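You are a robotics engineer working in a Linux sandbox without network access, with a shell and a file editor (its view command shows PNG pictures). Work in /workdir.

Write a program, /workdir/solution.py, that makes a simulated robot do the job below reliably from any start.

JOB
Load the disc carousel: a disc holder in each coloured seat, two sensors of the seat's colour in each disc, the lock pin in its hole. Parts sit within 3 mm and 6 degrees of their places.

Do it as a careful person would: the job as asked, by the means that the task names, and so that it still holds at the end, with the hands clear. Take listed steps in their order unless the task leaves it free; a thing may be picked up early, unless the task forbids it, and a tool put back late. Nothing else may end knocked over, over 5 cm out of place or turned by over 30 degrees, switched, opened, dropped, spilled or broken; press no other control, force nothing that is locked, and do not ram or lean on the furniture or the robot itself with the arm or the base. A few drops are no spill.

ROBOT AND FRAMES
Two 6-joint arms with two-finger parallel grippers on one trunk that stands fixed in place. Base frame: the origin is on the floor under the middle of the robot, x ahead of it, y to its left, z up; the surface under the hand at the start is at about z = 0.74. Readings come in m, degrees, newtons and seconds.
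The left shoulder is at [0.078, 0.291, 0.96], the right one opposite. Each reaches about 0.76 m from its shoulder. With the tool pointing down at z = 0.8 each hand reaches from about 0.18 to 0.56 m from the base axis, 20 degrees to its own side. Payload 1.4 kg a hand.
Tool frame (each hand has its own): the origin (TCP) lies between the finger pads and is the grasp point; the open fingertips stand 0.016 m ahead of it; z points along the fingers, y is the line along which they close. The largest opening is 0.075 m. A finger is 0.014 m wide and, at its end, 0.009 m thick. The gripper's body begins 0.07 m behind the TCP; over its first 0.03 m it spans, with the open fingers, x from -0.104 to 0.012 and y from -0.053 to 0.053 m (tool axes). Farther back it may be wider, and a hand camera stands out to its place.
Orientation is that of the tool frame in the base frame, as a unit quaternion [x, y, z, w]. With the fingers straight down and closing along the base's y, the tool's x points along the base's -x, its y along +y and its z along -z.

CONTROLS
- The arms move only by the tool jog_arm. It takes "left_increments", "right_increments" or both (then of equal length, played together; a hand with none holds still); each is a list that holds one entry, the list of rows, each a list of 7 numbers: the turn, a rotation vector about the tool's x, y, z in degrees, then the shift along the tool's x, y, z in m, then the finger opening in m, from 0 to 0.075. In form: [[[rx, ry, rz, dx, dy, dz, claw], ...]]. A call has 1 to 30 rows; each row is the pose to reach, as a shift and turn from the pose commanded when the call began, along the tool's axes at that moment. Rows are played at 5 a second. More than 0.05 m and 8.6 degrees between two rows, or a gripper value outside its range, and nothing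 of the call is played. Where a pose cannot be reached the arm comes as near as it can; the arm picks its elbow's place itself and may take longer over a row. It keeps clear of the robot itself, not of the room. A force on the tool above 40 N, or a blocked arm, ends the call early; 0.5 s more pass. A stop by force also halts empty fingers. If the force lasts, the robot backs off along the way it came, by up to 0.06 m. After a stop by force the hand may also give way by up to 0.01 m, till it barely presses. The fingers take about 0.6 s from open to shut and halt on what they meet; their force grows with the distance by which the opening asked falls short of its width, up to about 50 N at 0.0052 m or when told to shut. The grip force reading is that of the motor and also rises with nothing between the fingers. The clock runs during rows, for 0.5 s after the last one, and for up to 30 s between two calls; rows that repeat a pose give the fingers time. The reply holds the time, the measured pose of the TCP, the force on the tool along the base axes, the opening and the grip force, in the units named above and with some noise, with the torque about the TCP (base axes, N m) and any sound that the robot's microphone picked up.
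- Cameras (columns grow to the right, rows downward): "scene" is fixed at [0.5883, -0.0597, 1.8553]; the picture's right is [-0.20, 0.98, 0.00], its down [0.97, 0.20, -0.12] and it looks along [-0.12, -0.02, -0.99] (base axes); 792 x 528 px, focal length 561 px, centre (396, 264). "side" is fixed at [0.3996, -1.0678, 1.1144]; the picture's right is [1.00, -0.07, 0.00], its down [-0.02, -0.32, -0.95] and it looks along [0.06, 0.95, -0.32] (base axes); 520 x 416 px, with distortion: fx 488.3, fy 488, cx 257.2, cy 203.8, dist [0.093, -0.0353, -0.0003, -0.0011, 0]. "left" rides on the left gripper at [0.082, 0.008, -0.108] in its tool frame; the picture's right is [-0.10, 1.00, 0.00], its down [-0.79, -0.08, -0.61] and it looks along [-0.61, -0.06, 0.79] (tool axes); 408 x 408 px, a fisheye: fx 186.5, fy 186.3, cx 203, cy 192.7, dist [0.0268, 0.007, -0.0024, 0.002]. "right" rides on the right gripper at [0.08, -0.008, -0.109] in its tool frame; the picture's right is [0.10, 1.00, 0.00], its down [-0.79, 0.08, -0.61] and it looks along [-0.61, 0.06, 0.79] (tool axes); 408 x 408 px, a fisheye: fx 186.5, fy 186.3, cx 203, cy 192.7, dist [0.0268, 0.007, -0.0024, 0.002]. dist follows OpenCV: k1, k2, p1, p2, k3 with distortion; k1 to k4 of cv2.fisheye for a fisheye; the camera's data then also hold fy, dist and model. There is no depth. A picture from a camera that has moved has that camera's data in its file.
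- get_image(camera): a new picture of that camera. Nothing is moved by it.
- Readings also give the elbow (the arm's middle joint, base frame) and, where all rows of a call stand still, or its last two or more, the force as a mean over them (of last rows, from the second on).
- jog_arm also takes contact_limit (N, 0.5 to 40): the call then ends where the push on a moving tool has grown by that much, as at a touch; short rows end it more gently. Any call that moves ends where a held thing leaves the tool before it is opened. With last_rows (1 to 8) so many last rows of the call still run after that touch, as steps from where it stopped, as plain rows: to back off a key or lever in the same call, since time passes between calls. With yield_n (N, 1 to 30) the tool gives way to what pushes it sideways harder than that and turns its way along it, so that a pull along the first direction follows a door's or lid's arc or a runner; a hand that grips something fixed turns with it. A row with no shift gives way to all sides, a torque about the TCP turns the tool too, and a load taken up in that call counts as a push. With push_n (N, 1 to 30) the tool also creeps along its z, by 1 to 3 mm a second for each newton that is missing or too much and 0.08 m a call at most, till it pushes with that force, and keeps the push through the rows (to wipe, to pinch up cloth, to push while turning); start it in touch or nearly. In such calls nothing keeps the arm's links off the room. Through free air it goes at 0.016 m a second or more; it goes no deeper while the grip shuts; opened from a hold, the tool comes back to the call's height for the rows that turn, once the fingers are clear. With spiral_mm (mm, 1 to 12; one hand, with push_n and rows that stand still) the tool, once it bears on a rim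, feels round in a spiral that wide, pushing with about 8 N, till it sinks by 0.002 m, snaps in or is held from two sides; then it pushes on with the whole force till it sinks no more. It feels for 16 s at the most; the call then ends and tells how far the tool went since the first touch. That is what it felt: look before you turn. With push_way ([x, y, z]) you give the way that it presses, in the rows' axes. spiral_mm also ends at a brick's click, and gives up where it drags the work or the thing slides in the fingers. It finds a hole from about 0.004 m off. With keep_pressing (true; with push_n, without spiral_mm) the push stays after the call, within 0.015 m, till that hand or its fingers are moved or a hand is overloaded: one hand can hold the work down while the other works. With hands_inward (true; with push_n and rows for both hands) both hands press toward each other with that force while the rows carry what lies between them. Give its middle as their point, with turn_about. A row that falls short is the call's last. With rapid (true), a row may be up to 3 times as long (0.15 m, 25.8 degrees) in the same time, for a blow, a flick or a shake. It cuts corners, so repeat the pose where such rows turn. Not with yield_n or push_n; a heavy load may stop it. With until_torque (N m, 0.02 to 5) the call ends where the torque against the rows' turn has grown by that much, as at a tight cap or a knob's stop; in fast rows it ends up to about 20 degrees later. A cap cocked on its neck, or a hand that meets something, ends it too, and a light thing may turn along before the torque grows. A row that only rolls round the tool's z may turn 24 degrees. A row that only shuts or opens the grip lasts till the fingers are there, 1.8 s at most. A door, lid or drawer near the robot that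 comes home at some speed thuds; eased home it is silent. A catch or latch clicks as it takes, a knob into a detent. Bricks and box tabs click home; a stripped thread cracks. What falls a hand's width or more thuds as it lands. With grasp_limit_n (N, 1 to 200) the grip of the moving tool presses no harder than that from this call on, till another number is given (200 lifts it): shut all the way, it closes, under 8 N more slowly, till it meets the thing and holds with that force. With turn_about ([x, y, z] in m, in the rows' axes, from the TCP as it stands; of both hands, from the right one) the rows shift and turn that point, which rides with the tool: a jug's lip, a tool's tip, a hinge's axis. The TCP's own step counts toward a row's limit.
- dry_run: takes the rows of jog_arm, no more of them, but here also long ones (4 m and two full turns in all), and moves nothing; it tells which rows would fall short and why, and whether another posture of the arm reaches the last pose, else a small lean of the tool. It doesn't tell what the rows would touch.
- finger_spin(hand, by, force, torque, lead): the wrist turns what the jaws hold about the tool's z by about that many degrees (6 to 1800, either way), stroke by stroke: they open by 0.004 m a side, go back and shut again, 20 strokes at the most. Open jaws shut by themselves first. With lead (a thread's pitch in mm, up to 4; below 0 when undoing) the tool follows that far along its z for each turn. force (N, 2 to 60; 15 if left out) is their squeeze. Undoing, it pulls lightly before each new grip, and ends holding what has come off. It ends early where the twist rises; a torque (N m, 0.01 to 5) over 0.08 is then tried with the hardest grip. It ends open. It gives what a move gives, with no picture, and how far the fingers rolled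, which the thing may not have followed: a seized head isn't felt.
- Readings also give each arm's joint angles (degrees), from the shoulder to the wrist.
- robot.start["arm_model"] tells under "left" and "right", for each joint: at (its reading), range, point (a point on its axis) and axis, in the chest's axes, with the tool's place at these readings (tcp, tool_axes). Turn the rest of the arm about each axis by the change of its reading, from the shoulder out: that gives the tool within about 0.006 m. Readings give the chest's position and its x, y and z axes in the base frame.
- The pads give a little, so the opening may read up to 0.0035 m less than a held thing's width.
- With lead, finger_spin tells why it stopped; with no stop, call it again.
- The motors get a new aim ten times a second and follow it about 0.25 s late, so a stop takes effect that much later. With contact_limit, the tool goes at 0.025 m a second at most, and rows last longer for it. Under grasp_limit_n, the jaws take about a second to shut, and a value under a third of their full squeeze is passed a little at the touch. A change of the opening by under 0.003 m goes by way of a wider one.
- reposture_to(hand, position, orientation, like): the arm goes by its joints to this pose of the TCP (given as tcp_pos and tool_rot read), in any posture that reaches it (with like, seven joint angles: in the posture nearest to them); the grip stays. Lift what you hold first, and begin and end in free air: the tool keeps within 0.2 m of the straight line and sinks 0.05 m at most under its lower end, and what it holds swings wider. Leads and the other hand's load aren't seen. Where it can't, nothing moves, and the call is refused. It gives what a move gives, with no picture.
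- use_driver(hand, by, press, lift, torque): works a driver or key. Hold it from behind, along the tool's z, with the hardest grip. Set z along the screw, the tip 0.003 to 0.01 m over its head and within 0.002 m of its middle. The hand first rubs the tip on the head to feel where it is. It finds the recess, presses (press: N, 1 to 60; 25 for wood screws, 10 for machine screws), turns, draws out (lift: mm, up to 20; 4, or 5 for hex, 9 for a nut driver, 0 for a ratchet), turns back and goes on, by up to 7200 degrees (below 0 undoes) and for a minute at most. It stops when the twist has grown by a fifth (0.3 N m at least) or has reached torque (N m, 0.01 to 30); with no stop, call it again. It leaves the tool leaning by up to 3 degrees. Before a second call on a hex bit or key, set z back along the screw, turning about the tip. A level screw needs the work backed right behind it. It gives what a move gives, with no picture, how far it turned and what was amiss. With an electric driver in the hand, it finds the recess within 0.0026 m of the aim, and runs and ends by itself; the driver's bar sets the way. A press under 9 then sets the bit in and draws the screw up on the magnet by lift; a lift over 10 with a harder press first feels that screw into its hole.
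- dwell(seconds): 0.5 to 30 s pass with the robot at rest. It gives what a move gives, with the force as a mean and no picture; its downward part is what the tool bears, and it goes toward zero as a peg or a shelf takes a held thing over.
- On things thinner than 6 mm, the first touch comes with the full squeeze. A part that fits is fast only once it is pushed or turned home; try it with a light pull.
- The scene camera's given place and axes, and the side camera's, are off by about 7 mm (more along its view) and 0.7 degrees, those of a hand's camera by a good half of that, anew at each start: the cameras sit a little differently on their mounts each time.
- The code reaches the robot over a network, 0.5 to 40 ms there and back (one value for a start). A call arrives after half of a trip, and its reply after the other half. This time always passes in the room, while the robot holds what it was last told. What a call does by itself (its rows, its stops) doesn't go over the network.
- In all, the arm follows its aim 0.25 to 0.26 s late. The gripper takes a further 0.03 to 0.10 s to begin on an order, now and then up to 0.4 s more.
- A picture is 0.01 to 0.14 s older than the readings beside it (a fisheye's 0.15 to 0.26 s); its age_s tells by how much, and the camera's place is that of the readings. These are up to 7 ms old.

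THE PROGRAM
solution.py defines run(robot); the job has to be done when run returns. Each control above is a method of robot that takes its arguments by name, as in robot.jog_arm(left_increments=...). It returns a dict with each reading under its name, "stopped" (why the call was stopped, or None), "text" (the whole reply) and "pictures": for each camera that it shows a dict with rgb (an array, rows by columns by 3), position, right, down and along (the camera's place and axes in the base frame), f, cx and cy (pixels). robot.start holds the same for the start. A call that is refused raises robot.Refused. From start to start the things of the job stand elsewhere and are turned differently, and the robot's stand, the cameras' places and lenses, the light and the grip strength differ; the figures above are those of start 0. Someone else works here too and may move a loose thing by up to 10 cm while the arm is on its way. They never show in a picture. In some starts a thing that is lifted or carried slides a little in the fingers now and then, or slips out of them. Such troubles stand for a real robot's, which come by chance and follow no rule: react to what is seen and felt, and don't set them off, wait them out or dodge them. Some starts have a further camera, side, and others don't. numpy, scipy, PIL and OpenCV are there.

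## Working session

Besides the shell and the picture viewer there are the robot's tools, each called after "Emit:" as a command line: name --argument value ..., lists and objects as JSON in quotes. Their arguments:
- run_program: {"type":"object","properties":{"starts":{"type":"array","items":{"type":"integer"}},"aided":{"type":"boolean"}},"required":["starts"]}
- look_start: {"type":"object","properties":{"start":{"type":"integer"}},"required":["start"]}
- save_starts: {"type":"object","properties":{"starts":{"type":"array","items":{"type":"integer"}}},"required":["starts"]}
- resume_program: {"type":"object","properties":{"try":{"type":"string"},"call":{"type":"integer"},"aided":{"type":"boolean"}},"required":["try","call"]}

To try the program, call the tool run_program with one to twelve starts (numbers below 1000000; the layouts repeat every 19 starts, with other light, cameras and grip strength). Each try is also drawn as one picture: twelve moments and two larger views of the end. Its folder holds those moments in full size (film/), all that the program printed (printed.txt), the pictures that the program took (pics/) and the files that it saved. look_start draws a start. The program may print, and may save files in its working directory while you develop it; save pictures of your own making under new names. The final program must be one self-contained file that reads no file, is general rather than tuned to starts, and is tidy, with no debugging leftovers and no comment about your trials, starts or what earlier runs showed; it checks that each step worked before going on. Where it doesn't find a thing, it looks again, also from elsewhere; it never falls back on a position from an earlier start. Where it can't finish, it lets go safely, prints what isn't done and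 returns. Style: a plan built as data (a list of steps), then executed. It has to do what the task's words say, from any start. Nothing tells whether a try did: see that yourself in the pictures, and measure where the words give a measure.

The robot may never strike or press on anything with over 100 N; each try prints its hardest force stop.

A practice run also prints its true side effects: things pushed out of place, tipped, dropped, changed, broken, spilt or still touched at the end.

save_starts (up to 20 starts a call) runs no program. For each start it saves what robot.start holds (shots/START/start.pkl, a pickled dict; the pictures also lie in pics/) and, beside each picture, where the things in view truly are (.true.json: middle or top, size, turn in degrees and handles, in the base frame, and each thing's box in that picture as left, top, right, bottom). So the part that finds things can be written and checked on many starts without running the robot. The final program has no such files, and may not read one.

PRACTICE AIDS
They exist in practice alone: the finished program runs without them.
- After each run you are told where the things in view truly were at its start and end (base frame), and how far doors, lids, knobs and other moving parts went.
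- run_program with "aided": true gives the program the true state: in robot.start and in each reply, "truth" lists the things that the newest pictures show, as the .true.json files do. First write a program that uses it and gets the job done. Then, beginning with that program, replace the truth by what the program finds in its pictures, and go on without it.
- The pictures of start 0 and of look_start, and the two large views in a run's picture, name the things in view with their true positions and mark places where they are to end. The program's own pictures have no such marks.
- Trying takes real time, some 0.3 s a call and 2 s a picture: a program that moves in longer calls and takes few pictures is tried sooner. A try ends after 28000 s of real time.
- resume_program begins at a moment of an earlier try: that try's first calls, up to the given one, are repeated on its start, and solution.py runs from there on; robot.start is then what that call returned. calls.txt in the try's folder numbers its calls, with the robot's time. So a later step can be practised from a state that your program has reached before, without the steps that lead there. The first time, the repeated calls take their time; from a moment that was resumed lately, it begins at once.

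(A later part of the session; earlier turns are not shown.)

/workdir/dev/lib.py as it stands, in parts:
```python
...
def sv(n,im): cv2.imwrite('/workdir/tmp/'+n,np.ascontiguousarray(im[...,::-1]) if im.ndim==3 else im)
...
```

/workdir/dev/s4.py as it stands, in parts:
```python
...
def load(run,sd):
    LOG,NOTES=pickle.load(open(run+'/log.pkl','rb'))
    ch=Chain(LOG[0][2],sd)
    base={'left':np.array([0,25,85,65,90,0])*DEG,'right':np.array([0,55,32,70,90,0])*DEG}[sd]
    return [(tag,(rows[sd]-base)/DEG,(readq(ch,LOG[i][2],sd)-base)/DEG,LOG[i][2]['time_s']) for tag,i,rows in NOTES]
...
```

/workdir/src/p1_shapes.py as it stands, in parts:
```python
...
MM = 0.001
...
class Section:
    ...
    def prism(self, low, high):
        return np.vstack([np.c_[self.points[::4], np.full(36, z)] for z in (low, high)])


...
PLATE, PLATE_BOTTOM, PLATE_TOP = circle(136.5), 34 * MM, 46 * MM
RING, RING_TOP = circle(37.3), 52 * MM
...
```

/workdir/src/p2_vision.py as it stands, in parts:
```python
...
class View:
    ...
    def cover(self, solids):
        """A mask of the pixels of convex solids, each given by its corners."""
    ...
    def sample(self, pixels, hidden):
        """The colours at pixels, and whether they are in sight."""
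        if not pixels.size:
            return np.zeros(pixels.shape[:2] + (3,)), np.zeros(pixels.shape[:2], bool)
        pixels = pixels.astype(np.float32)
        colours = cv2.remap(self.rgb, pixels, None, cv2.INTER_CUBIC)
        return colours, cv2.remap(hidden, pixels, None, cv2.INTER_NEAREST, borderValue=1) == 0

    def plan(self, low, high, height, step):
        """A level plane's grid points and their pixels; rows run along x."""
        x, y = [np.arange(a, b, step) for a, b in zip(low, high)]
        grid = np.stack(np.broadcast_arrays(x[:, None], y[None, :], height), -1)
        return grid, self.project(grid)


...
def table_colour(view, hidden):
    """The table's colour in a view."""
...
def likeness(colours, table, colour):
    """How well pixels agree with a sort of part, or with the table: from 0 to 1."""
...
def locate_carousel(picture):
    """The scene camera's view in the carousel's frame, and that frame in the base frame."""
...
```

```bash
cd /workdir; cat src/p3_arm.py
```

```text
# ---------------------------------------------------------------- arms

# With its elbow nearly straight an arm doesn't follow its commands.
LEAST_BEND = 22 * DEG


class Chain:
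    """One arm's six joints in the base frame, as its motors read them."""

    JOINTS = [0, 1, 3, 4, 5, 6]
    UPRIGHT = np.array([0, 0, 90, 90, 90, 0]) * DEG

    def __init__(self, start, side):
        model = start["arm_model"][side]
        chest = pose(np.array(start["chest axes"]).T, start["chest position"])
        self.limits = np.radians(model["range"])[self.JOINTS]
        self.first = self.zero = np.radians(model["at"])[self.JOINTS]
        self.points = moved(chest, np.array(model["point"])[self.JOINTS])
        self.axes = unit(np.array(model["axis"])[self.JOINTS]) @ chest[:3, :3].T
        self.tool = chest @ pose(Rotation.from_matrix(np.array(model["tool_axes"]).T).as_matrix(), model["tcp"])
        self.tool, self.points, self.axes = self.links(self.UPRIGHT)
        self.zero = self.UPRIGHT
        self.signs = np.sign(self.axes[range(6), [2, 1, 1, 1, 0, 2]])

    def links(self, joints):
        """The tool's frame, and each joint's point and axis."""
        frame, points, axes = pose(position=0 * joints[..., :3]), [], []
        for k, (point, axis) in enumerate(zip(self.points, self.axes)):
            points.append(frame[..., :3, :3] @ point + frame[..., :3, 3])
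            axes.append(frame[..., :3, :3] @ axis)
            rotation = turn(axis, joints[..., k] - self.zero[k])
            frame = frame @ pose(rotation, point - rotation @ point)
        return frame @ self.tool, np.stack(points, -2), np.stack(axes, -2)

    def forward(self, joints):
        return self.links(joints)[0]

    def solve(self, tool):
        """The joints for tool frames."""
        def planar(vector):
            return vector[..., 0] - 1j * vector[..., 2]

        points = self.points
        rotation = tool[..., :3, :3] @ self.tool[:3, :3].T
        wrist_at_zero = np.r_[points[5, :2], points[4, 2]]
        wrist = tool[..., :3, 3] - rotation @ (self.tool[:3, 3] - wrist_at_zero) - points[0]
        swing = np.arctan2(wrist[..., 1], wrist[..., 0])
        rest = turn(Z, -swing) @ rotation
        pitch = np.arctan2(rest[..., 0, 2], rest[..., 2, 2])
        lean = -np.arcsin(np.clip(rest[..., 1, 2], -1, 1))
        roll = np.arctan2(rest[..., 1, 0], rest[..., 1, 1])
        span = (np.hypot(wrist[..., 0], wrist[..., 1]) - 1j * wrist[..., 2] - planar(points[1] - points[0])
                - planar(wrist_at_zero - points[3]) * np.exp(1j * pitch))
        upper, fore = planar(points[2] - points[1]), planar(points[3] - points[2])
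        bend = np.arccos(np.clip((abs(span) ** 2 - abs(upper) ** 2 - abs(fore) ** 2) / (2 * abs(upper * fore)), -1, 1))
        elbow = bend - np.angle(fore / upper)
        shoulder = np.angle(span / (upper + fore * np.exp(1j * elbow)))
        return self.UPRIGHT + self.signs * np.stack([swing, shoulder, elbow, pitch - shoulder - elbow, lean, roll], -1)

    def trunk_gaps(self, joints):
        """How much nearer to itself the robot lets the hand come."""
        tool, points, _ = self.links(joints)
        centres = moved(tool, HAND_BALLS[:, :3])
        beyond = np.abs(centres - TRUNK_CENTRE) - TRUNK_HALF
        plate = np.linalg.norm(np.maximum(beyond, 0), axis=-1) + np.minimum(beyond.max(-1), 0)
        offsets, upper = centres - points[..., 1:2, :], unit(points[..., 2:3, :] - points[..., 1:2, :])
        arm = np.linalg.norm(offsets - np.maximum((offsets * upper).sum(-1, keepdims=True), 0) * upper, axis=-1)
        return (np.minimum(plate, arm - ARM_RADIUS) - HAND_BALLS[:, 3]).min(-1)

    def weight(self, joints):
        """The torque of the arm's own weight on each joint, roughly."""
        tool, points, axes = self.links(joints)
        centres = [(points[..., k, :] + points[..., k + 1, :]) / 2 for k in (1, 2, 3)]
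        centres += [points[..., 5, :], tool[..., :3, :3] @ (-0.044, 0, -0.09) + tool[..., :3, 3]]
        torques = np.zeros(joints.shape)
        for link, (centre, mass) in enumerate(zip(centres, (1.2, 1.0, 0.45, 0.4, 0.6)), 1):
            levers = np.cross(centre[..., None, :] - points, -9.81 * mass * Z)
            torques += (axes * levers).sum(-1) * (np.arange(6) <= link)
        return torques


class Calibration:
    """Where an arm's camera truly is for given readings, learnt from views of the seats."""

    # Six numbers each: base, joint offsets, sag per N m, play by weight, play by motion, camera.
    MEAN = np.array([[0, 0, 0, 0, 0, 0], [0, 0, 0, 0, 0, 0], [0, 0.05, 0.07, 0.4, 0.65, 0],
                     [0, 0, 0, 0.15, 0.05, 0], [0.14, 0.07, 0.03, 0.03, 0.08, 0.04], [0, 0, 0, 0, 0, 0]]) * DEG
    SPREAD = np.array([[25 * MM, 25 * MM, 8 * MM, 0.3 * DEG, 0.3 * DEG, 2.5 * DEG],
                       np.array([0, 2, 2, 2, 2, 2]) * DEG, np.array([0, 0.05, 0.08, 0.25, 0.4, 0]) * DEG,
                       np.array([0, 0, 0, 0.15, 0.1, 0]) * DEG, np.full(6, 0.05 * DEG),
                       [5 * MM, 5 * MM, 5 * MM, 0.8 * DEG, 0.8 * DEG, 0.8 * DEG]])
    SCATTER = np.array([0.35 * MM] * 3 + [0.07 * DEG] * 3)

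    def __init__(self, chain, mount, carousel):
        self.chain, self.mount, self.carousel = chain, mount, carousel
        self.state, self.covariance, self.views = np.zeros(36), np.eye(36), []

    def terms(self, state):
        return np.moveaxis(self.MEAN + self.SPREAD * state.reshape(state.shape[:-1] + (6, 6)), -2, 0)

    @property
    def play(self):
        return np.maximum(self.terms(self.state)[4], 0.01 * DEG)

    def ends(self, terms):
        """The base frame in the carousel's, and the camera's frame in the tool's."""
        shoulder = pose(position=self.chain.points[0])
        return inverse(self.carousel) @ shoulder @ nudge(terms[0]) @ inverse(shoulder), self.mount @ nudge(terms[5])

    def droop(self, joints, terms):
        weight = self.chain.weight(joints)
        return terms[1] + terms[2] * weight + terms[3] * np.tanh(weight / 0.1)

    def camera(self, joints, slack, state=None):
        terms = self.terms(self.state if state is None else state)
        base, eye = self.ends(terms)
        return base @ self.chain.forward(joints + self.droop(joints, terms) - terms[4] * slack) @ eye

    def joints(self, cameras):
        """The readings for camera frames, and how far they stay from a limit or a straight elbow."""
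        terms = self.terms(self.state)
        base, eye = self.ends(terms)
        true = self.chain.solve(inverse(base) @ cameras @ inverse(eye))
        joints = true - self.droop(true - terms[1], terms)
        room = np.minimum(joints - self.chain.limits[:, 0], self.chain.limits[:, 1] - joints).min(-1)
        return joints, np.minimum(room, (np.minimum(true[..., 2], joints[..., 2]) - LEAST_BEND) / 2)

    def misses(self, joints, slack, cameras):
        """How far the model is from camera frames, and the slopes of that."""
        states = self.state + np.vstack([np.zeros(36), 1e-4 * np.eye(36)])
        misses = steps_of(inverse(cameras) @ self.camera(joints, slack, states[:, None]))
        return misses[0], np.moveaxis(misses[1:] - misses[0], 0, -1) / 1e-4

    def spread(self, joints, slack):
        """The square root of the camera frame's covariance."""
        slopes = self.misses(joints[None], slack[None], self.camera(joints, slack)[None])[1][0]
        return np.linalg.cholesky(slopes @ self.covariance @ slopes.T + np.diag((1.5 * self.SCATTER) ** 2))

    def learn(self, joints, slack, camera, information):
        noise = np.linalg.inv(information + np.eye(6)) + np.diag(self.SCATTER ** 2)
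        self.views.append((joints, slack, camera, np.linalg.inv(np.linalg.cholesky(noise))))
        joints, slack, cameras, whiten = map(np.array, zip(*self.views))
        for _ in range(3):
            misses, slopes = self.misses(joints, slack, cameras)
            misses, slopes = (whiten @ misses[..., None])[..., 0], whiten @ slopes
            trust = np.ones(len(misses))
            if len(misses) > 6:
                trust = (1 + (misses ** 2).sum(1) / 25) ** -0.5
            misses, slopes = (misses * trust[:, None]).ravel(), (slopes * trust[:, None, None]).reshape(-1, 36)
            self.covariance = np.linalg.inv(slopes.T @ slopes + np.eye(36))
            self.state = self.state - self.covariance @ (slopes.T @ misses + self.state)


# The height at which a hand crosses the table, and its greatest distance from the shoulder then.
CRUISE, SWING = 0.18, 0.5


class Arm:
    """One arm with its gripper and camera. Its tool frames are true ones, in the carousel's frame."""

    # A moving joint trails its command by FRICTION, give or take JUMP. On turning back,
    # that changes by STICK for each degree.
    FRICTION = np.array([0.25, 0.8, 0.22, 0.36, 0.5, 0.44]) * DEG
    JUMP = np.array([0.03, 0.17, 0.15, 0.17, 0.22, 0.12]) * DEG
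    STICK = np.array([1.2, 8.0, 3.0, 4.0, 5.0, 5.0])
    # A joint at rest starts to move at about this lead, and a small step errs by STEP_ERROR.
    BREAKAWAY = np.array([0.39, 1.1, 0.52, 0.52, 0.6, 0.5]) * DEG
    STEP_ERROR = np.array([0.06, 0.14, 0.16, 0.12, 0.09, 0.09]) * DEG
    SUBSETS = np.indices((2,) * 6).reshape(6, -1).T

    def __init__(self, robot, side):
        self.robot, self.side = robot, side
        self.outward = 1 if side == "left" else -1
        self.chain = Chain(robot.start, side)
        self.joints = self.command = self.chain.first
        self.slack, self.breakaway = np.zeros(6), np.array([self.BREAKAWAY] * 2)
        self.opening, self.width = WIDEST, robot.start[side + "_width"]
        self.mount = inverse(self.chain.forward(self.joints)) @ camera_pose(robot.start["pictures"][side])
        self.model = Calibration(self.chain, self.mount, standing(0, 0, TABLE_HEIGHT))
        self.trim, self.bound_for, self.parked, self.held = np.eye(4), np.eye(4), False, None

    @property
    def tool(self):
        return self.trim @ self.model.camera(self.joints, self.slack) @ inverse(self.mount)

    @property
    def holding(self):
        return self.held is not None and self.width > 4 * MM

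    @property
    def base(self):
        return inverse(self.model.carousel) @ pose(position=self.model.terms(self.model.state)[0][:3])

    @property
    def shoulder(self):
        return moved(self.base, self.chain.points[:1])[0]

    def reach(self, tools):
        """The joints for tool frames, and their margins."""
        return self.model.joints(inverse(self.trim) @ tools @ self.mount)

    def solids(self):
        """The whole arm, generously, as convex solids."""
        tool, points, _ = self.chain.links(self.joints)
        cube = box_points((-65,) * 3, (65,) * 3, (2, 2, 2))
        links = [np.vstack([points[a] + cube, points[b] + cube]) for a, b in ((0, 2), (2, 3), (3, 5))]
        hand = moved(tool, box_points((-130, -80, -150), (130, 80, 40), (2, 2, 2)))
        return [moved(self.base, solid) for solid in links + [hand]]

    def note(self, joints):
        self.slack = np.clip(self.slack + (joints - self.joints) / self.model.play, -1, 1)
        self.joints = joints

    def read(self, reply):
        """Take the joints from a reply: its angles, refined by its finer reading of the tool."""
        joints = np.radians(reply[self.side + "_joint angles"])[Chain.JOINTS]
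        told = pose(Rotation.from_quat(reply[self.side + "_tool_rot"]).as_matrix(), reply[self.side + "_tcp_pos"])
        misses = steps_of(inverse(told) @ self.chain.forward(joints + np.vstack([np.zeros(6), 1e-6 * np.eye(6)])))
        misses = misses / np.array([0.06 * MM] * 3 + [0.05 * DEG] * 3)
        slopes = (misses[1:] - misses[0]) / 1e-6
        self.note(joints - np.linalg.solve(slopes @ slopes.T + np.eye(6) / (0.04 * DEG) ** 2, slopes @ misses[0]))
        self.width = reply[self.side + "_width"]

    def send(self, commands):
        """Play joint commands, a row each, with more rows between those that lie far apart."""
        rows, commands = [], np.clip(commands, *(self.chain.limits + (DEG / 2, -DEG / 2)).T)
        commands[:, 2] = np.maximum(commands[:, 2], LEAST_BEND - 2 * DEG)
        for start, end in zip([self.command, *commands], commands):
            for count in range(1, 200):
                frames = self.chain.forward(np.linspace(start, end, count + 1))
                steps = steps_of(inverse(frames[:-1]) @ frames[1:])
                if max(np.linalg.norm(steps[:, :3], axis=1).max() / 0.04,
                       np.linalg.norm(steps[:, 3:], axis=1).max() / (8.2 * DEG),
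                       np.abs(end - start)[:3].max() / count / (6 * DEG)) < 1:
                    break
            rows.extend(np.linspace(start, end, count + 1)[1:])
        for first in range(0, len(rows), 30):
            batch = np.array(rows[first:first + 30])
            steps = steps_of(inverse(self.chain.forward(self.command)) @ self.chain.forward(batch))
            table = np.c_[steps[:, 3:] / DEG, steps[:, :3], np.full(len(batch), self.opening)]
            reply = self.robot.jog_arm(**{self.side + "_increments": [table.tolist()]})
            self.command = batch[-1]
            self.read(reply)
            if reply["stopped"] or any(name.startswith(self.side + " hand out of reach") for name in reply):
                astray, self.command = np.abs(self.command - self.joints).max() > 3 * DEG, self.joints
                self.rest()
                if reply["stopped"] or astray:
                    raise Trouble(f"the {self.side} arm was stopped: {reply['stopped'] or 'out of reach'}")
        return reply

    def rest(self):
        """Make the arm's aim the place where it is; rows only ever tell it changes of its aim."""
        tool = self.chain.forward(self.joints)
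        try:
            reply = self.robot.reposture_to(hand=self.side, position=tool[:3, 3].tolist(),
                                            orientation=Rotation.from_matrix(tool[:3, :3]).as_quat().tolist(),
                                            like=np.insert(self.joints / DEG, 2, 0).tolist())
        except self.robot.Refused:
            return
        self.command = self.joints
        self.read(reply)
        if reply["stopped"]:
            self.command = self.joints

    def follow(self, path):
        """Move along joint waypoints, leading each joint by its play and its friction."""
        play, most = self.model.play, self.FRICTION + 2 * self.JUMP
        joints, slack, lag, commands = self.joints, self.slack, np.clip(self.command - self.joints, -most, most), []
        for goal in path:
            travel = goal - (joints - play * slack)
            moving = np.abs(travel) > self.JUMP / 2
            slack = np.where(moving, np.sign(travel), slack)
            step = np.where(moving, goal + play * slack - joints, 0)
            limit = np.maximum(self.FRICTION, np.sign(step) * lag - np.abs(step) / 2)
            lag = np.where(moving, np.clip(lag + self.STICK * step, -limit, limit), lag)
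            joints = joints + step
            commands.append(joints + lag)
        return self.send(commands + commands[-1:])

    def line(self, goal, step=7 * MM):
        """Move the tool straight to a frame, by about one step a row."""
        start = self.tool
        change = steps_of(inverse(start) @ goal)
        count = max(1, round(np.linalg.norm(change[:3]) / step))
        path, margins = self.reach(start @ nudge(np.arange(1, count + 1)[:, None] / count * change))
        if margins.min() < -DEG:
            raise Trouble(f"the {self.side} arm can't reach")
        return self.follow(path)

    def within_reach(self, tool, pull=0.0, margin=2 * DEG):
        """The frame itself or, tilted or drawn towards the shoulder, the nearest that can be reached."""
        outward = unit((tool[:3, 3] - self.shoulder) * (1, 1, 0))
        tilts, pulls = [grid.ravel() for grid in np.meshgrid(np.arange(-24, 31) * DEG, np.linspace(0, pull, 21))]
        frames = pose(turn(np.cross(outward, Z), tilts) @ tool[:3, :3], tool[:3, 3] - pulls[:, None] * outward)
        lack = np.maximum(margin - self.reach(frames)[1], 0)
        return self.off_trunk(frames[np.argmin(np.abs(tilts) + 5 * pulls + 20 * lack)])

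    def off_trunk(self, tool):
        """The frame itself or, slid forward between the fingers, the nearest that stays clear of the robot."""
        ahead, across, shifts = self.base[:3, 0], tool[:3, 1], np.arange(40) * MM
        frames = pose(position=shifts[:, None] * unit(ahead - ahead @ across * across)) @ tool
        return frames[np.argmin(shifts + 10 * np.maximum(7 * MM - self.chain.trunk_gaps(self.reach(frames)[0]), 0))]

    def travel(self, goal):
        """Rise, swing over everything and come down to a frame."""
        def upright(frame):
            rise, heights = CRUISE - frame[2, 3], 3 * MM * np.arange(1, 9) ** 2
            heights = [*heights[heights < rise], max(rise, 0)]
            return [frame] + [self.within_reach(lifted(frame, height), height / 3, min(height * 3, 4 * DEG))
                              for height in heights]

        up, (down, margins) = self.reach(np.array(upright(self.tool)))[0], self.reach(np.array(upright(goal)))
        self.bound_for = goal
        if margins.min() < -DEG:
            raise Trouble(f"the {self.side} arm can't reach")
        count = int(np.abs(down[-1] - up[-1]).max() / (20 * DEG)) + 2
        over = []
        for joints in np.linspace(up[-1], down[-1], count + 1)[1:-1]:
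            frame = self.model.camera(joints, np.zeros(6)) @ inverse(self.mount)
            frame = lifted(frame, max(CRUISE - frame[2, 3], 0))
            offset = (frame[:3, 3] - self.shoulder) * (1, 1, 0)
            frame[:3, 3] -= unit(offset) * max(np.linalg.norm(offset) - SWING, 0)
            over.append(self.reach(self.within_reach(frame, 0.05, 4 * DEG))[0])
        self.parked = False
        self.follow([*up[1:], up[-1], *over, down[-1], *down[::-1]])
        self.rest()

    def station(self, position, turned=0.0, tilt=0.0):
        """A frame to look or wait from, near a position, turned from the shoulder's bearing."""
        offset = (position - self.shoulder)[:2]
        bearing, distance = np.arctan2(offset[1], offset[0]), np.linalg.norm(offset)
        place = self.shoulder[:2] + offset * np.clip(distance, 0.28, 0.58) / distance
        return self.within_reach(pose(pointing(bearing + turned, tilt), (*place, position[2])), 0.15, 4 * DEG)

    def park(self):
        if not self.parked:
            aside = self.model.carousel[:3, :3].T @ (0.12, 0.26 * self.outward, 0)
            self.travel(self.station(self.shoulder * (1, 1, 0) + aside + 0.23 * Z))
            self.parked = True

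    def miss(self, goal, point=PAD):
        """How far a point of the tool is from where it is at a frame."""
        return (moved(self.tool, point[None]) - moved(goal, point[None]))[0]

    def inch(self, steps, rows=1):
        """Turn joints by small steps: a short lead breaks their friction, then all are left at ease."""
        start, way = self.joints, np.sign(steps)
        end = start + steps + self.model.play * (way - self.slack) * np.abs(way)
        lead = way * self.breakaway[(way > 0).astype(int), range(6)]
        self.send([*(np.linspace(start, end, rows + 1)[1:] + lead), end + lead, end])
        return (end - self.joints) * way

    def slopes(self, goal, point):
        """How far a point of the tool and its axes are from a goal, and how each joint changes that."""
        probes = self.joints - self.model.play * self.slack + np.vstack([np.zeros(6), 1e-5 * np.eye(6)])
        tools = self.trim @ self.model.camera(probes, 0) @ inverse(self.mount)
        misses = np.c_[moved(tools, point[None])[:, 0] - moved(goal, point[None]),
                       steps_of(tools @ inverse(goal))[:, 3:]]
        return misses[0], (misses[1:] - misses[0]) / 1e-5

    def dip(self, drop, point=PAD):
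        """Lower a point of the tool by the shoulder alone: its arc is exact, as the other joints stick."""
        self.inch(np.eye(6)[1] * -drop / self.slopes(self.tool, point)[1][1, 2], rows=2)

    def settle(self, goal, leeway, point=PAD, over=0.0, rounds=8):
        """Bring a point of the tool to its goal, within a leeway aside, in height and in angle.

        With over, it stays that high over the goal, at the place from which a dip leads there.
        Every joint that moves adds its own error, so as few are moved as will do.
        """
        leeway = np.repeat(leeway, (2, 1, 3))
        for _ in range(rounds):
            miss, slopes = self.slopes(goal, point)
            if over:
                arc = slopes[1] / slopes[1, 2] - np.eye(6)[2]
                miss, slopes = miss - miss[2] * arc - over * np.eye(6)[2], slopes - slopes[:, 2:3] * arc
            miss, slopes = miss / leeway, slopes / leeway
            if max(np.linalg.norm(miss[:2]), abs(miss[2]), np.linalg.norm(miss[3:])) < 1:
                return True
            steps = -miss @ np.linalg.pinv(self.SUBSETS[1:, :, None] * slopes)
            steps /= np.maximum(np.abs(steps).max(1, keepdims=True) / (1.5 * DEG), 1)
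            errors = (self.STEP_ERROR ** 2 * self.SUBSETS[1:] + (steps / 6) ** 2) @ (slopes ** 2).sum(1)
            step = (steps * self.SUBSETS[1:])[(((miss + steps @ slopes) ** 2).sum(1) + errors).argmin()]
            shortfalls = self.inch(step)
            learnt = self.breakaway + np.array([step < 0, step > 0]) * shortfalls / 4
            self.breakaway = np.clip(learnt, 0.4 * self.BREAKAWAY, 2 * self.BREAKAWAY)
        return False

    def press(self, drop, shake=0.0):
        """Press straight down; shaking to and fro lets a part slip off a ledge."""
        sways = turn(Z, np.arange(9) * 160 * DEG) @ (shake * X) if shake else np.zeros((0, 3))
        offsets = np.vstack([-drop / 2 * Z, np.repeat(sways, 2, 0) - drop * Z, -drop * Z])
        self.follow(self.reach(pose(position=offsets) @ self.tool)[0])

    def grip(self, opening):
        self.opening = float(np.clip(opening, 0, WIDEST))
        return self.send([self.command])

    def look(self, fitted):
        """Take a picture, and fit the camera's frame to the seats that show in it."""
        self.send([self.joints] * 2)
        picture = self.robot.get_image(camera=self.side)["pictures"][self.side]
        view = View(picture, self.model.camera(self.joints, self.slack))
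        spread = self.model.spread(self.joints, self.slack)
        tool = view.frame @ inverse(self.mount)
        view.hidden = view.border | cv2.dilate(view.cover(hand_solids(tool, self.width)), np.ones((3, 3)))
        view.hidden |= view.cover(moved(self.base, np.array(TRUNK_TILES)))
        hidden = view.hidden | view.cover([part.solid for part in fitted])
        if self.held:
            hidden |= view.cover([moved(tool, self.held.solid)])
        guess, reaches = view.frame, (4, 3, 2, 1.5)
        if len(self.model.views) < 4:
            view.frame = guess = inverse(find_seats(view, (0, 0), (0.2, 0.2), [0.0])) @ guess
            reaches = (10, 8, 6) + reaches
        sight = (view, hidden, lambda steps: inverse(guess @ nudge(steps)), seat_edges)
        fit = fit_edges([sight], spread, reaches)
        if fit.share < 0.7:
            wider = fit_edges([sight], np.array([4 * MM] * 3 + [0.8 * DEG] * 3), (10, 8, 6, 4, 3, 2, 1.5))
            if wider.matched > 40 and wider.share > max(fit.share + 0.15, 0.7):
                fit = wider
        view.located = fit.matched > 25 and fit.share > 0.55
        if view.located:
            view.frame = guess @ nudge(fit.steps)
            self.model.learn(self.joints, self.slack, view.frame, fit.information)
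        else:
            view.frame = self.model.camera(self.joints, self.slack)
        self.trim = view.frame @ inverse(self.model.camera(self.joints, self.slack))
        return view

    def find_fingers(self, views, widths):
        """Fit the camera's place on the hand to the fingers' outline, seen at some widths."""
        sights = [(view, view.border, lambda steps: inverse(self.model.mount @ nudge(steps)),
                   lambda eye, width=width: finger_edges(width)) for view, width in zip(views, widths)]
        fit = fit_edges(sights, np.array([5 * MM] * 3 + [0.3 * DEG] * 3), (14, 10, 7, 5, 3, 2, 1.5))
        if fit.share < 0.5:
            raise Trouble(f"the {self.side} camera doesn't show the fingers")
        self.mount = self.model.mount @ nudge(fit.steps)
```

```bash
cd /workdir; for f in wrap replay res t2 lay lib ed inject path2; do echo "=== $f"; cat dev/$f.py; done
```

```text
=== wrap


# ---- dev wrap
import pickle, time, traceback, sys
np.set_printoptions(precision=4,suppress=True,linewidth=200)
LOG=[];NOTES=[];TXT=[];JOB=[]
def say(*a): TXT.append(f"{len(LOG)-1:4d} "+' '.join(str(x) for x in a))
def mm(v): return '['+' '.join(f'{x*1000:.1f}' for x in v)+']'
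def six(e): return mm(e[:3])+'['+' '.join(f'{x/DEG:.1f}' for x in e[3:])+']'
class Logged:
    def __init__(s,robot): s.r=robot;s.start=robot.start;s.Refused=robot.Refused
    def __getattr__(s,name):
        def call(**kw):
            t=time.time();r=getattr(s.r,name)(**kw);LOG.append((name,kw,r,time.time()-t))
            odd={k:v for k,v in r.items() if v and not k.startswith(('left_','right_','chest','left joints','right joints')) and k not in('text','time_s','truth','pictures')}
            if odd: say('TEXT',odd)
            return r
        return call
def hook(cls,name):
    def deco(f):
        old=getattr(cls,name)
        setattr(cls,name,lambda s,*a,**k:f(old,s,*a,**k))
    return deco
@hook(Arm,'send')
def _(old,s,commands,**kw):
    q0,c0=s.joints,s.command
    try: return old(s,commands,**kw)
    finally: NOTES.append(('send',len(LOG),s.side,dict(q0=q0,c0=c0,cmds=np.array(commands),q=s.joints,slack=s.slack,tool=s.tool,opening=s.opening,width=s.width)))
@hook(Arm,'look')
def _(old,s,*a,**kw):
    before=s.trim@s.model.camera(s.joints,s.slack);t0=s.tool
    LASTEDGE.clear();v=old(s,*a,**kw);v.index=len(LOG);f,w=LASTEDGE[0],LASTEDGE[-1];v.width=s.width
    v.fit=w if w.matched>40 and w.share>max(f.share+.15,.7) else f
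    if v.fit is not f: say('  WIDER',f.matched,round(f.share,2),six(w.steps))
    NOTES.append(('look',len(LOG),s.side,dict(frame=v.frame,located=v.located,fit=tuple(v.fit),q=s.joints,slack=s.slack,width=s.width,mount=s.mount,state=s.model.state,before=before,hidden=np.packbits(v.hidden))))
    say('  look',s.side[0],v.located,v.fit.matched,round(v.fit.share,2),'tip moved',mm(moved(s.tool,PAD[None])[0]-moved(t0,PAD[None])[0]),'q',(s.joints/DEG).round(0).astype(int).tolist())
    return v
@hook(Arm,'settle')
def _(old,s,goal,leeway,point=PAD,over=0.0,**kw):
    def m():
        a,b=s.slopes(goal,point);return a-a[2]*(b[1]/b[1,2]-np.eye(6)[2]) if over else a
    n=len(LOG);m0=m();r=old(s,goal,leeway,point,over,**kw)
    NOTES.append(('settle',len(LOG),s.side,dict(goal=goal,over=over,n=len(LOG)-n,ok=r,miss=m(),point=point)))
    say('  settle',r,len(LOG)-n,mm(m0[:3]),'->',six(m()));return r
@hook(Arm,'inch')
def _(old,s,steps,**kw):
    q=s.joints;r=old(s,steps,**kw);NOTES.append(('inch',len(LOG),s.side,dict(q0=q,q=s.joints,steps=steps,short=r,breakaway=s.breakaway,dip=bool(kw))));return r
@hook(Arm,'dip')
def _(old,s,drop,point=PAD):
    t=s.tool;old(s,drop,point);say('  dip',mm([drop]),'moved',mm(s.miss(t,point)),'F',LOG[-1][2][s.side+'_contact_force'])
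@hook(Search,'missed')
def _(old,s,aim):
    old(s,aim);say('  MISSED',mm(aim),'next',mm(s.aim()))
@hook(Job,'sight')
def _(old,s,arm,holder=None):
    try: return old(s,arm,holder)
    finally: NOTES.append(('sight',len(LOG),arm.side,dict(colour=arm.held.colour,held=arm.held.frame,tool=arm.tool,holder=holder.frame if holder else None)))
@hook(Arm,'press')
def _(old,s,drop,shake=0.0):
    t=s.tool;p=s.held.frame[:3,3];old(s,drop,shake);say('  press',mm([drop,shake]),'moved',mm(s.miss(t,p)),'F',LOG[-1][2][s.side+'_contact_force'])
@hook(Arm,'line')
def _(old,s,goal,*a,**kw):
    r=old(s,goal,*a,**kw);say('  line z',mm(goal[2:3,3]),'miss',mm(s.miss(goal)),'F',r[s.side+'_contact_force']);return r
@hook(Arm,'grip')
def _(old,s,*a,**kw):
    r=old(s,*a,**kw);say('  grip',mm([s.opening,s.width]),r[s.side+'_gripper_force']);return r
@hook(Job,'refit')
def _(old,s,view,part,*a,**kw):
    f0=part.frame;r=old(s,view,part,*a,**kw)
    NOTES.append(('refit',getattr(view,'index',0),part.colour,dict(before=f0,frame=part.frame,fit=tuple(r))))
    say('    refit',part.colour,f'{r.matched}/{r.seen}',six(steps_of(inverse(f0)@part.frame)),'at',mm(part.frame[:3,3]),round(yaw_of(part.frame)/DEG,1));return r
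def pd(p): return f"{p.colour[:3]}{'' if p.upright else '_'}{mm(p.head)}{round(yaw_of(p.frame)/DEG) if p.upright else p.frame[2,:3].round(2).tolist()}/{p.match:.2f}"
@hook(Job,'take')
def _(old,s,leg):
    part,grasp=leg.part,leg.grasp;NOTES.append(('take',len(LOG),leg.arm.side,dict(colour=part.colour,frame=part.frame,grasp=grasp.frame,width=grasp.width,skew=leg.skew.turn,last=leg.last,carousel=leg.arm.model.carousel,parts=[(p.colour,p.frame) for p in s.loose],fitted={k:(p.colour,p.frame) for k,p in s.fitted.items()})))
    say(' TAKE',leg.arm.side,pd(part),'' if grasp.square else 'ROUGH','tilt',round(np.arcsin(-(part.frame@grasp.frame)[2,0])/DEG),'w',mm([grasp.width]),'pad',mm(moved(grasp.frame,PAD[None])[0]),'skew',(steps_of(leg.skew.turn)[4:]/DEG).round(),'cost',round(leg.cost,1),'last',leg.last);old(s,leg)
    say('  held off',six(steps_of(grasp.frame@leg.arm.held.frame)))
@hook(Job,'drag')
def _(old,s,leg):
    part,grasp=leg.part,leg.grasp;NOTES.append(('take',len(LOG),leg.arm.side,dict(colour=part.colour,frame=part.frame,grasp=grasp.frame,width=grasp.width,skew=leg.skew.turn,last=leg.last,carousel=leg.arm.model.carousel,parts=[(p.colour,p.frame) for p in s.loose],fitted={k:(p.colour,p.frame) for k,p in s.fitted.items()})))
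    say(' DRAG',leg.arm.side,pd(part),'by',mm((leg.goal-part.frame)[:3,3]),'tilt',round(np.arcsin(-(part.frame@grasp.frame)[2,0])/DEG),'cost',round(leg.cost,1));old(s,leg)
@hook(Job,'strays')
def _(old,s,*a):
    for p in old(s,*a):
        if p.match>0.15: say('  stray',pd(p))
        yield p
@hook(Job,'insert')
def _(old,s,arm,goal,depth,holder):
    NOTES.append(('put',len(LOG),arm.side,dict(goal=holder.frame@goal if holder else goal,depth=depth,held=arm.held.frame)));say(' PUT',mm((holder.frame@goal if holder else goal)[:3,3]));return old(s,arm,goal,depth,holder)
@hook(Job,'set_down')
def _(old,s,leg,place):
    NOTES.append(('put',len(LOG),leg.arm.side,dict(goal=place,depth=0,held=leg.arm.held.frame)));say(' DOWN',pd(Part(leg.part.colour,place)),'tilt',round(np.arcsin(-(place@leg.grasp.frame)[2,0])/DEG));return old(s,leg,place)
@hook(Job,'sits')
def _(old,s,view,p,place):
    ok=old(s,view,p,place);NOTES.append(('sits',len(LOG),'',dict(frame=p.frame,place=place,ok=ok,colour=p.colour)))
    say('  sits' if ok else '  NOT SITS',p.colour,'off',six(steps_of(inverse(place)@nearest_twin(p.kind,p.frame,place))));return ok
@hook(Job,'attempt')
def _(old,s,action,*a):
    def act(*a):
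        try: action(*a)
        except (Trouble,s.robot.Refused) as t: say('TROUBLE',t);raise
        except Exception: say('TROUBLE BUG',traceback.format_exc());print(traceback.format_exc(limit=-3));raise
    return old(s,act,*a)
@hook(Job,'hunt')
def _(old,s,place,colours,step=None):
    n=len(s.loose);i=len(LOG);old(s,place,colours,step);say(' HUNT',mm(place),colours,'found',[pd(p) for p in s.loose[n:]])
    NOTES.append(('hunt',len(LOG),'',dict(first=i,place=place,colours=colours,parts=[(p.colour,p.frame) for p in s.loose[:n]],fitted={k:(p.colour,p.frame) for k,p in s.fitted.items()},found=[(p.colour,p.frame) for p in s.loose[n:]])))
@hook(Job,'recognise')
def _(old,s,views,step):
    ok=old(s,views,step);say(' RECOGNISE',step.name,ok,six(LASTFIT[0].steps),LASTFIT[0].matched,LASTFIT[0].seen);return ok
LASTEDGE=[];_fe=fit_edges
def fit_edges(*a,**k):
    r=_fe(*a,**k);LASTEDGE.append(r);return r
LASTFIT=[];_fp=fit_part
def fit_part(*a,**k):
    r=_fp(*a,**k);LASTFIT[:]=[r[1]];return r
_rise=rise
def rise(view,disc):
    r=_rise(view,disc);say('  rise',mm([r]));return r
@hook(Job,'fit')
def _(old,s,step):
    if step.name in s.fitted: return
    JOB[:]=[s];say('STEP',step.name,'loose',[(p.colour[:3],round(float(p.match),2)) for p in s.loose] if step is STEPS[0] else len(s.loose));old(s,step)
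    if step.name not in s.fitted: say('GAVE UP',[pd(p) for p in s.loose])
def finish():
    pics={}
    for i,l in enumerate(LOG):
        for c,p in l[2].get('pictures',{}).items() if i else ():
            p['rgb']=cv2.imencode('.png',p['rgb'])[1]
            if c!='scene': pics[i]=p.pop('rgb')
    keys=list(pics)
    for k in range(0,len(keys),100): pickle.dump({i:pics[i] for i in keys[k:k+100]},open(f'pics{k//100}.pkl','wb'))
    pickle.dump((LOG,NOTES),open('log.pkl','wb'));open('log.txt','w').write('\n'.join(TXT)+'\n')
_run=run
def run(robot):
    LOG.append(('start',{},robot.start,0));t=time.time()
    try: _run(Logged(robot))
    except Exception: print(traceback.format_exc(limit=-4))
    finally:
        finish()
        print('real',round(time.time()-t),'in calls',round(sum(l[3] for l in LOG)),'calls',len(LOG))
=== replay
from lib import *
import types
def state(run,idx,data=None):
    LOG,NOTES,V=data or loadrun(run);C=[d for k,i,s,d in NOTES if k=='take'][0]['carousel']
    robot=types.SimpleNamespace(start=LOG[0][2],Refused=KeyError);job=Job(robot)
    for a in job.arms:
        a.model.carousel=C;v=V[max(i for i in V if i<=idx and V[i].side==a.side)]
        a.model.state=v.note['state'];a.mount=v.note['mount'];a.joints=v.note['q']
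    p=[dict(l[2]['pictures']['scene']) for l in LOG[1:] if l[0]=='get_image' and l[1]['camera']=='scene'][0]
    p['rgb']=cv2.imdecode(p['rgb'],1)
    view,_=locate_carousel(p);job.scene_frame=view.frame;job.planner=Planner(job.arms,find_backdrop(view));job.floor=find_floor(view)
    d=[d for k,i,s,d in NOTES if k in('take','hunt') and i<=idx+1][-1]
    job.loose=[Part(c,f) for c,f in d['parts']];job.fitted={k:Part(*x) for k,x in d['fitted'].items()}
    return job,LOG,NOTES,V
=== res


# ---- dev resume: rebuild the job's state after call idx of an earlier run
import glob,types
def restore(robot,run,idx):
    L,N=pickle.load(open(glob.glob('/workdir/runs/'+run.replace('_','_start'))[0]+'/log.pkl','rb'))
    r=Logged(robot);r.start=L[0][2];LOG.append(('start',{},L[0][2],0));job=Job(r)
    C=[d for k,i,s,d in N if k=='take'][0]['carousel']
    for a in job.arms: a.model.carousel=C
    pic=[dict(l[2]['pictures']['scene']) for l in L[1:] if l[0]=='get_image' and l[1]['camera']=='scene'][0];pic['rgb']=cv2.imdecode(pic['rgb'],1)
    view,_=locate_carousel(pic);job.scene_frame=view.frame;job.planner=Planner(job.arms,find_backdrop(view))
    last=None
    for k,i,s,d in N:
        if i>idx+1: break
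        a=job.arms[s=='right']
        if k=='look':
            if d['located']: a.model.learn(d['q'],d['slack'],d['frame'],d['fit'][1])
            a.mount=d['mount'];a.trim=d['frame']@inverse(a.model.camera(d['q'],d['slack']))
        if k=='send': a.joints,a.command,a.slack,a.opening,a.width=d['q'],d['cmds'][-1],d['slack'],d['opening'],d['width'];last=(a,i)
        if k in('take','hunt'):
            job.loose=[Part(c,f,MM,0.9) for c,f in d['parts']];job.fitted={n:Part(c,f,MM,0.9) for n,(c,f) in d['fitted'].items()}
            for b in job.arms: b.held=None
        if k=='take': job.taken=d
        if k=='put':
            a.held=Part(job.taken['colour'],d['held']);job.loose=[p for p in job.loose if not np.allclose(p.frame,job.taken['frame'])]
        if k=='sight': a.held.frame=d['held']
    for a in job.arms:
        lastcall=max([i for i in range(1,idx+1) if a.side+'_increments' in L[i][1] or L[i][1].get('hand')==a.side])
        if L[lastcall][0]=='reposture_to': a.command=a.joints;a.read(L[lastcall][2])
    return job
def run(robot):
    try: experiment(robot)
    except Exception: print(traceback.format_exc(limit=-4))
    finally: finish()
=== t2
from lay import *
steps=[('black',SEATS[c],c) for c in SEATS]+[(c,SEATS[c]@SLOTS[k],k) for c in ('green','blue','purple','red','yellow') for k in SLOTS]+[('orange',LOCK,'')]
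FULL=[Part(c,g) for c,g,_ in steps[:-1]]
def desc(l,room,P):
    others=[p for p in P if p is not l.part];T=l.part.frame@skewed(l.grasp,l.skew).frame;G=l.goal@l.grasp.frame
    pad=moved(l.grasp.frame,PAD[None])[0]*1000
    return f"{l.arm.side[0]}{'' if l.grasp.square else ' ROUGH' if l.grasp.width else ' DRAG'} t{np.degrees(np.arcsin(-l.grasp.frame[2,0])):.0f} w{l.grasp.width*1000:.0f} sk{(steps_of(l.skew.turn)[4:]/DEG).round() if l.skew.cost else 0} pad{pad[1]:.0f},{pad[2]:.0f} gap {(room.gaps(l.arm,T[None],l.grasp.width+SPARE,others)[:,0]*1000).round().astype(int).tolist()}/{room.clearance(l.arm,G,l.grasp.width+SPARE,others)*1000:.0f} elb {l.arm.reach(T)[0][2]/DEG:.0f}/{l.arm.reach(G)[0][2]/DEG:.0f} c{l.cost:.1f}"+('' if l.last else f" ->{l.goal[:2,3].round(2)}")
def simulate(C,arms,room,P,show=8):
    done=[];bad=0
    for p in P:
        if p.kind is DISC_KIND: continue
        o=[q for q in P if q is not p]
        now,then=room.takes(p,o)[1].min(),room.takes(p,o+FULL)[1].min()
        if then>now+3:
            goal=[g for c,g,_ in steps if c==p.colour][0]
            L=[l for l in room.legs(p,goal,P,-99,FULL) if not l.last]
            if L: l=min(L,key=lambda l:l.cost);print('   early',p.colour,(C@p.frame)[:2,3].round(2),round(now,1),round(then,1),desc(l,room,P));p.frame=l.goal
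    for col,goal,nm in steps:
        for n in range(3):
            L=[l for p in P if p.colour==col and p not in done for l in room.legs(p,goal,P,DETOUR*(1+n))]
            if min([l.cost for l in L],default=np.inf)>DRAG_COST+DETOUR*(1+n)+2: L+=[l for p in P if p.colour==col and p not in done for l in room.drags(p,P,DETOUR*(1+n))]
            if not L:
                p=[p for p in P if p.colour==col and p not in done][0];bad+=1
                print('   IMPOSSIBLE',col,nm,(C@p.frame)[:2,3].round(3),p.frame[:2,3].round(3),round(yaw_of(p.frame)/DEG),'take',room.takes(p,[q for q in P if q is not p])[1].min());p.frame=goal;done.append(p);break
            l=min(L,key=lambda l:l.cost)
            if l.cost>show or not l.last: print('  ',col,nm,(C@l.part.frame)[:2,3].round(2),desc(l,room,P))
            l.part.frame=l.goal
            if l.last: done.append(l.part);break
    return bad
if __name__=='__main__':
  for s in map(int,sys.argv[1:]):
    t=time.time();C,arms,room,P=layout(s);print('==',s,C[:2,3]);simulate(C,arms,room,P);print('  t',round(time.time()-t,1),flush=True)
=== lay
from lib import *
import types
CC=pickle.load(open('tmp/car2.pkl','rb'))
def layout(s):
    st=pickle.load(open(f'shots/{s}/start.pkl','rb'))
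    C,(by,bx)=CC[s];C=standing(np.round((C[0,3]-0.03)/0.05)*0.05+0.03,np.round((C[1,3]-0.03)/0.05)*0.05+0.03,0.74)
    bx=np.where(bx<0.155,0.5,bx)
    robot=types.SimpleNamespace(start=st)
    arms=[Arm(robot,sd) for sd in ('left','right')]
    for a in arms: a.model.carousel=C
    room=Planner(arms,(by,bx))
    P=truth(s)
    for p in P:
        p.frame=inverse(C)@p.frame@standing(0,0,0,-90*DEG if p.colour=='black' else 90*DEG)
        if p.colour=='black': p.frame=p.frame@standing(0.002,0)
    return C,arms,room,P
=== lib
import glob,pickle,json,time,sys
for f in sorted(glob.glob('/workdir/src/p[0-9]*.py')): exec(compile(open(f).read(),f,'exec'))
np.set_printoptions(precision=4,suppress=True,linewidth=200)
def sv(n,im): cv2.imwrite('/workdir/tmp/'+n,np.ascontiguousarray(im[...,::-1]) if im.ndim==3 else im)
def truth(s):
    names={}
    for c in ('scene','side','left','right'):
        for t in json.load(open(f'/workdir/shots/{s}/pics/000_{c}.true.json'))['things']: names[(t['name'],tuple(t['centre']))]=t
    return [tpart(t) for t in names.values()]
def tpart(t):
    n=t['name'];col='black' if 'disc' in n else 'orange' if 'pin' in n else n.split('-')[0]
    F=standing(*t['centre'][:2],t['centre'][2]-t['size'][2]/2,t['yaw']*DEG)
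    return Part(col,F)
def big(view,s=3): return cv2.resize(view.lens['rgb'],None,fx=s,fy=s,interpolation=cv2.INTER_CUBIC)
def dots(im,uv,s=3,col=(255,0,255)):
    for u in (uv+.5)*s-.5:
        if np.abs(u).max()<5000: cv2.circle(im,(int(round(u[0]*16)),int(round(u[1]*16))),12,col,-1,cv2.LINE_AA,4)
    return im
def drawpart(im,view,p,s=3,col=(255,0,255),seated=False):
    e=part_edges(p.colour,(inverse(p.frame)@view.frame)[:3,3],seated)
    return dots(im,view.project(moved(p.frame,e[:,0])),s,col)
def loadrun(run):
    if not run.startswith('runs'): run=glob.glob('/workdir/runs/'+run.replace('_','_start'))[0]
    LOG,NOTES=pickle.load(open(run+'/log.pkl','rb'))
    V={}
    for f in glob.glob(run+'/pics*.pkl'):
        for i,b in pickle.load(open(f,'rb')).items(): LOG[i][2]['pictures'][LOG[i][1]['camera']]['rgb']=b
    for k,i,sd,d in NOTES:
        if k=='look':
            pic=dict(LOG[i-1][2]['pictures'][sd]);pic['rgb']=cv2.imdecode(pic['rgb'],1)
            v=View(pic,d['frame']);v.hidden=np.unpackbits(d['hidden']).reshape(v.hidden.shape);v.note=d;v.side=sd;v.refits=[];v.truth=LOG[i-1][2].get('truth');V[i-1]=v
        if k=='refit' and i-1 in V: V[i-1].refits.append((sd,d))
    return LOG,NOTES,V
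def crop(v,s=4,half=60,rings=True,centre=None):
    im=big(v,s);raw=im.copy()
    if rings: dots(im,v.project(seat_edges(v.frame[:3,3])[:,0]),s,(0,255,255))
    for col,d in v.refits: drawpart(im,v,Part(col,d['frame']),s)
    for c in cv2.findContours(cv2.resize(v.hidden,None,fx=s,fy=s,interpolation=cv2.INTER_NEAREST),cv2.RETR_LIST,cv2.CHAIN_APPROX_NONE)[0]: cv2.polylines(im,[c],True,(0,255,0),1)
    c=v.pixels(moved(inverse(v.note['mount']),np.array([[0,0,0.025]])))[0] if centre is None else np.array(centre)
    x,y=(np.clip(c,half,408-half)*s).astype(int)
    return [a[y-half*s:y+half*s,x-half*s:x+half*s] for a in (raw,im)]
=== ed
def sub(f,a,b,n=1):
    f='/workdir/'+(f if '/' in f else [x for x in __import__('glob').glob('src/'+f+'*.py',root_dir='/workdir')][0])
    s=open(f).read();assert s.count(a)>=1,('missing',a);assert n!=1 or s.count(a)==1,('many',a);open(f,'w').write(s.replace(a,b))
def between(f,a,b,new):
    f='/workdir/'+(f if '/' in f else [x for x in __import__('glob').glob('src/'+f+'*.py',root_dir='/workdir')][0])
    s=open(f).read();i=s.index(a);j=s.index(b,i) if b else len(s);open(f,'w').write(s[:i]+new+s[j:])
=== inject


INJECT=[]
_get=Logged.__getattr__
def _inj(s,name):
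    call=_get(s,name)
    if name!='jog_arm': return call
    def jog(**kw):
        (key,(rows,)),=kw.items()
        if not INJECT or not key.startswith(INJECT[0].side) or len(rows)<6: return call(**kw)
        k=min(int(INJECT[1]*len(rows)),len(rows)-1);arm=INJECT[0];INJECT.clear()
        rows=[r if i<k else r[:6]+[min(arm.width+0.008,0.075)] for i,r in enumerate(rows[:k+3])]
        say('INJECT row',k);call(**{key:[rows]})
        return dict(call(**{key:[[[0]*7]*4]}),stopped='injected slip')
    return jog
Logged.__getattr__=_inj
=== path2
from replay import *
run,lo,hi=sys.argv[1],int(sys.argv[2]),int(sys.argv[3])
job,LOG,NOTES,V=state(run,lo)
obs=[p.obstacle for p in job.fitted.values()];names=list(job.fitted)
for k,i,s,d in NOTES:
    if k=='send' and lo<=i<=hi:
        a=job.arms[s=='right'];qs=np.array([d['q0'],*d['cmds'],d['q']])
        qs=np.vstack([np.linspace(x,y,8) for x,y in zip(qs[:-1],qs[1:])])
        tools=a.model.camera(qs,np.zeros(6))@inverse(a.mount)
        pts=moved(tools,hand_points(d['width'],a.mount))
        g=np.array([np.minimum(least_gaps(pts,[o]),finger_gaps(tools,d['width'],[o])) for o in obs])
        o,r=np.unravel_index(g.argmin(),g.shape)
        if g.min()<0.0199: print(i,s,len(d['cmds']),names[o],round(g.min()*1000,1),'row',r/8,(tools[r,:3,3]*1000).round(),'w',round(d['width']*1000),'in tool',(moved(inverse(tools[r]),job.fitted[names[o]].head[None])[0]*1000).round())
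```

```bash
cd /workdir; cat > dev/card2.py <<'E'
from lib import *
out=pickle.load(open('tmp/scenes.pkl','rb'));ims=[]
for s in (57,60,45,46,47,71,35,54,56):
    p=dict(out[s]);p['rgb']=cv2.imdecode(p['rgb'],1);view,C=locate_carousel(p)
    step, hidden = 2 * MM, view.hidden | view.cover([PLATE.prism(0, RING_TOP)])
    grid, pixels = view.plan((0.10, -0.5), (0.5, 0.5), 0, step)
    colours, seen = view.sample(pixels, hidden)
    other = seen & (likeness(colours, table_colour(view, hidden), "table") < 0.5)
    c=np.clip(colours,0,255).astype(np.uint8)
    ims.append(np.vstack([c[:120],np.dstack([other[:120]*255]*3).astype(np.uint8)]))
sv('a.png',np.vstack([np.hstack(ims[i:i+3]) for i in (0,3,6)]))
E
OMP_NUM_THREADS=1 python3 dev/card2.py
```

```text
(no output)
```

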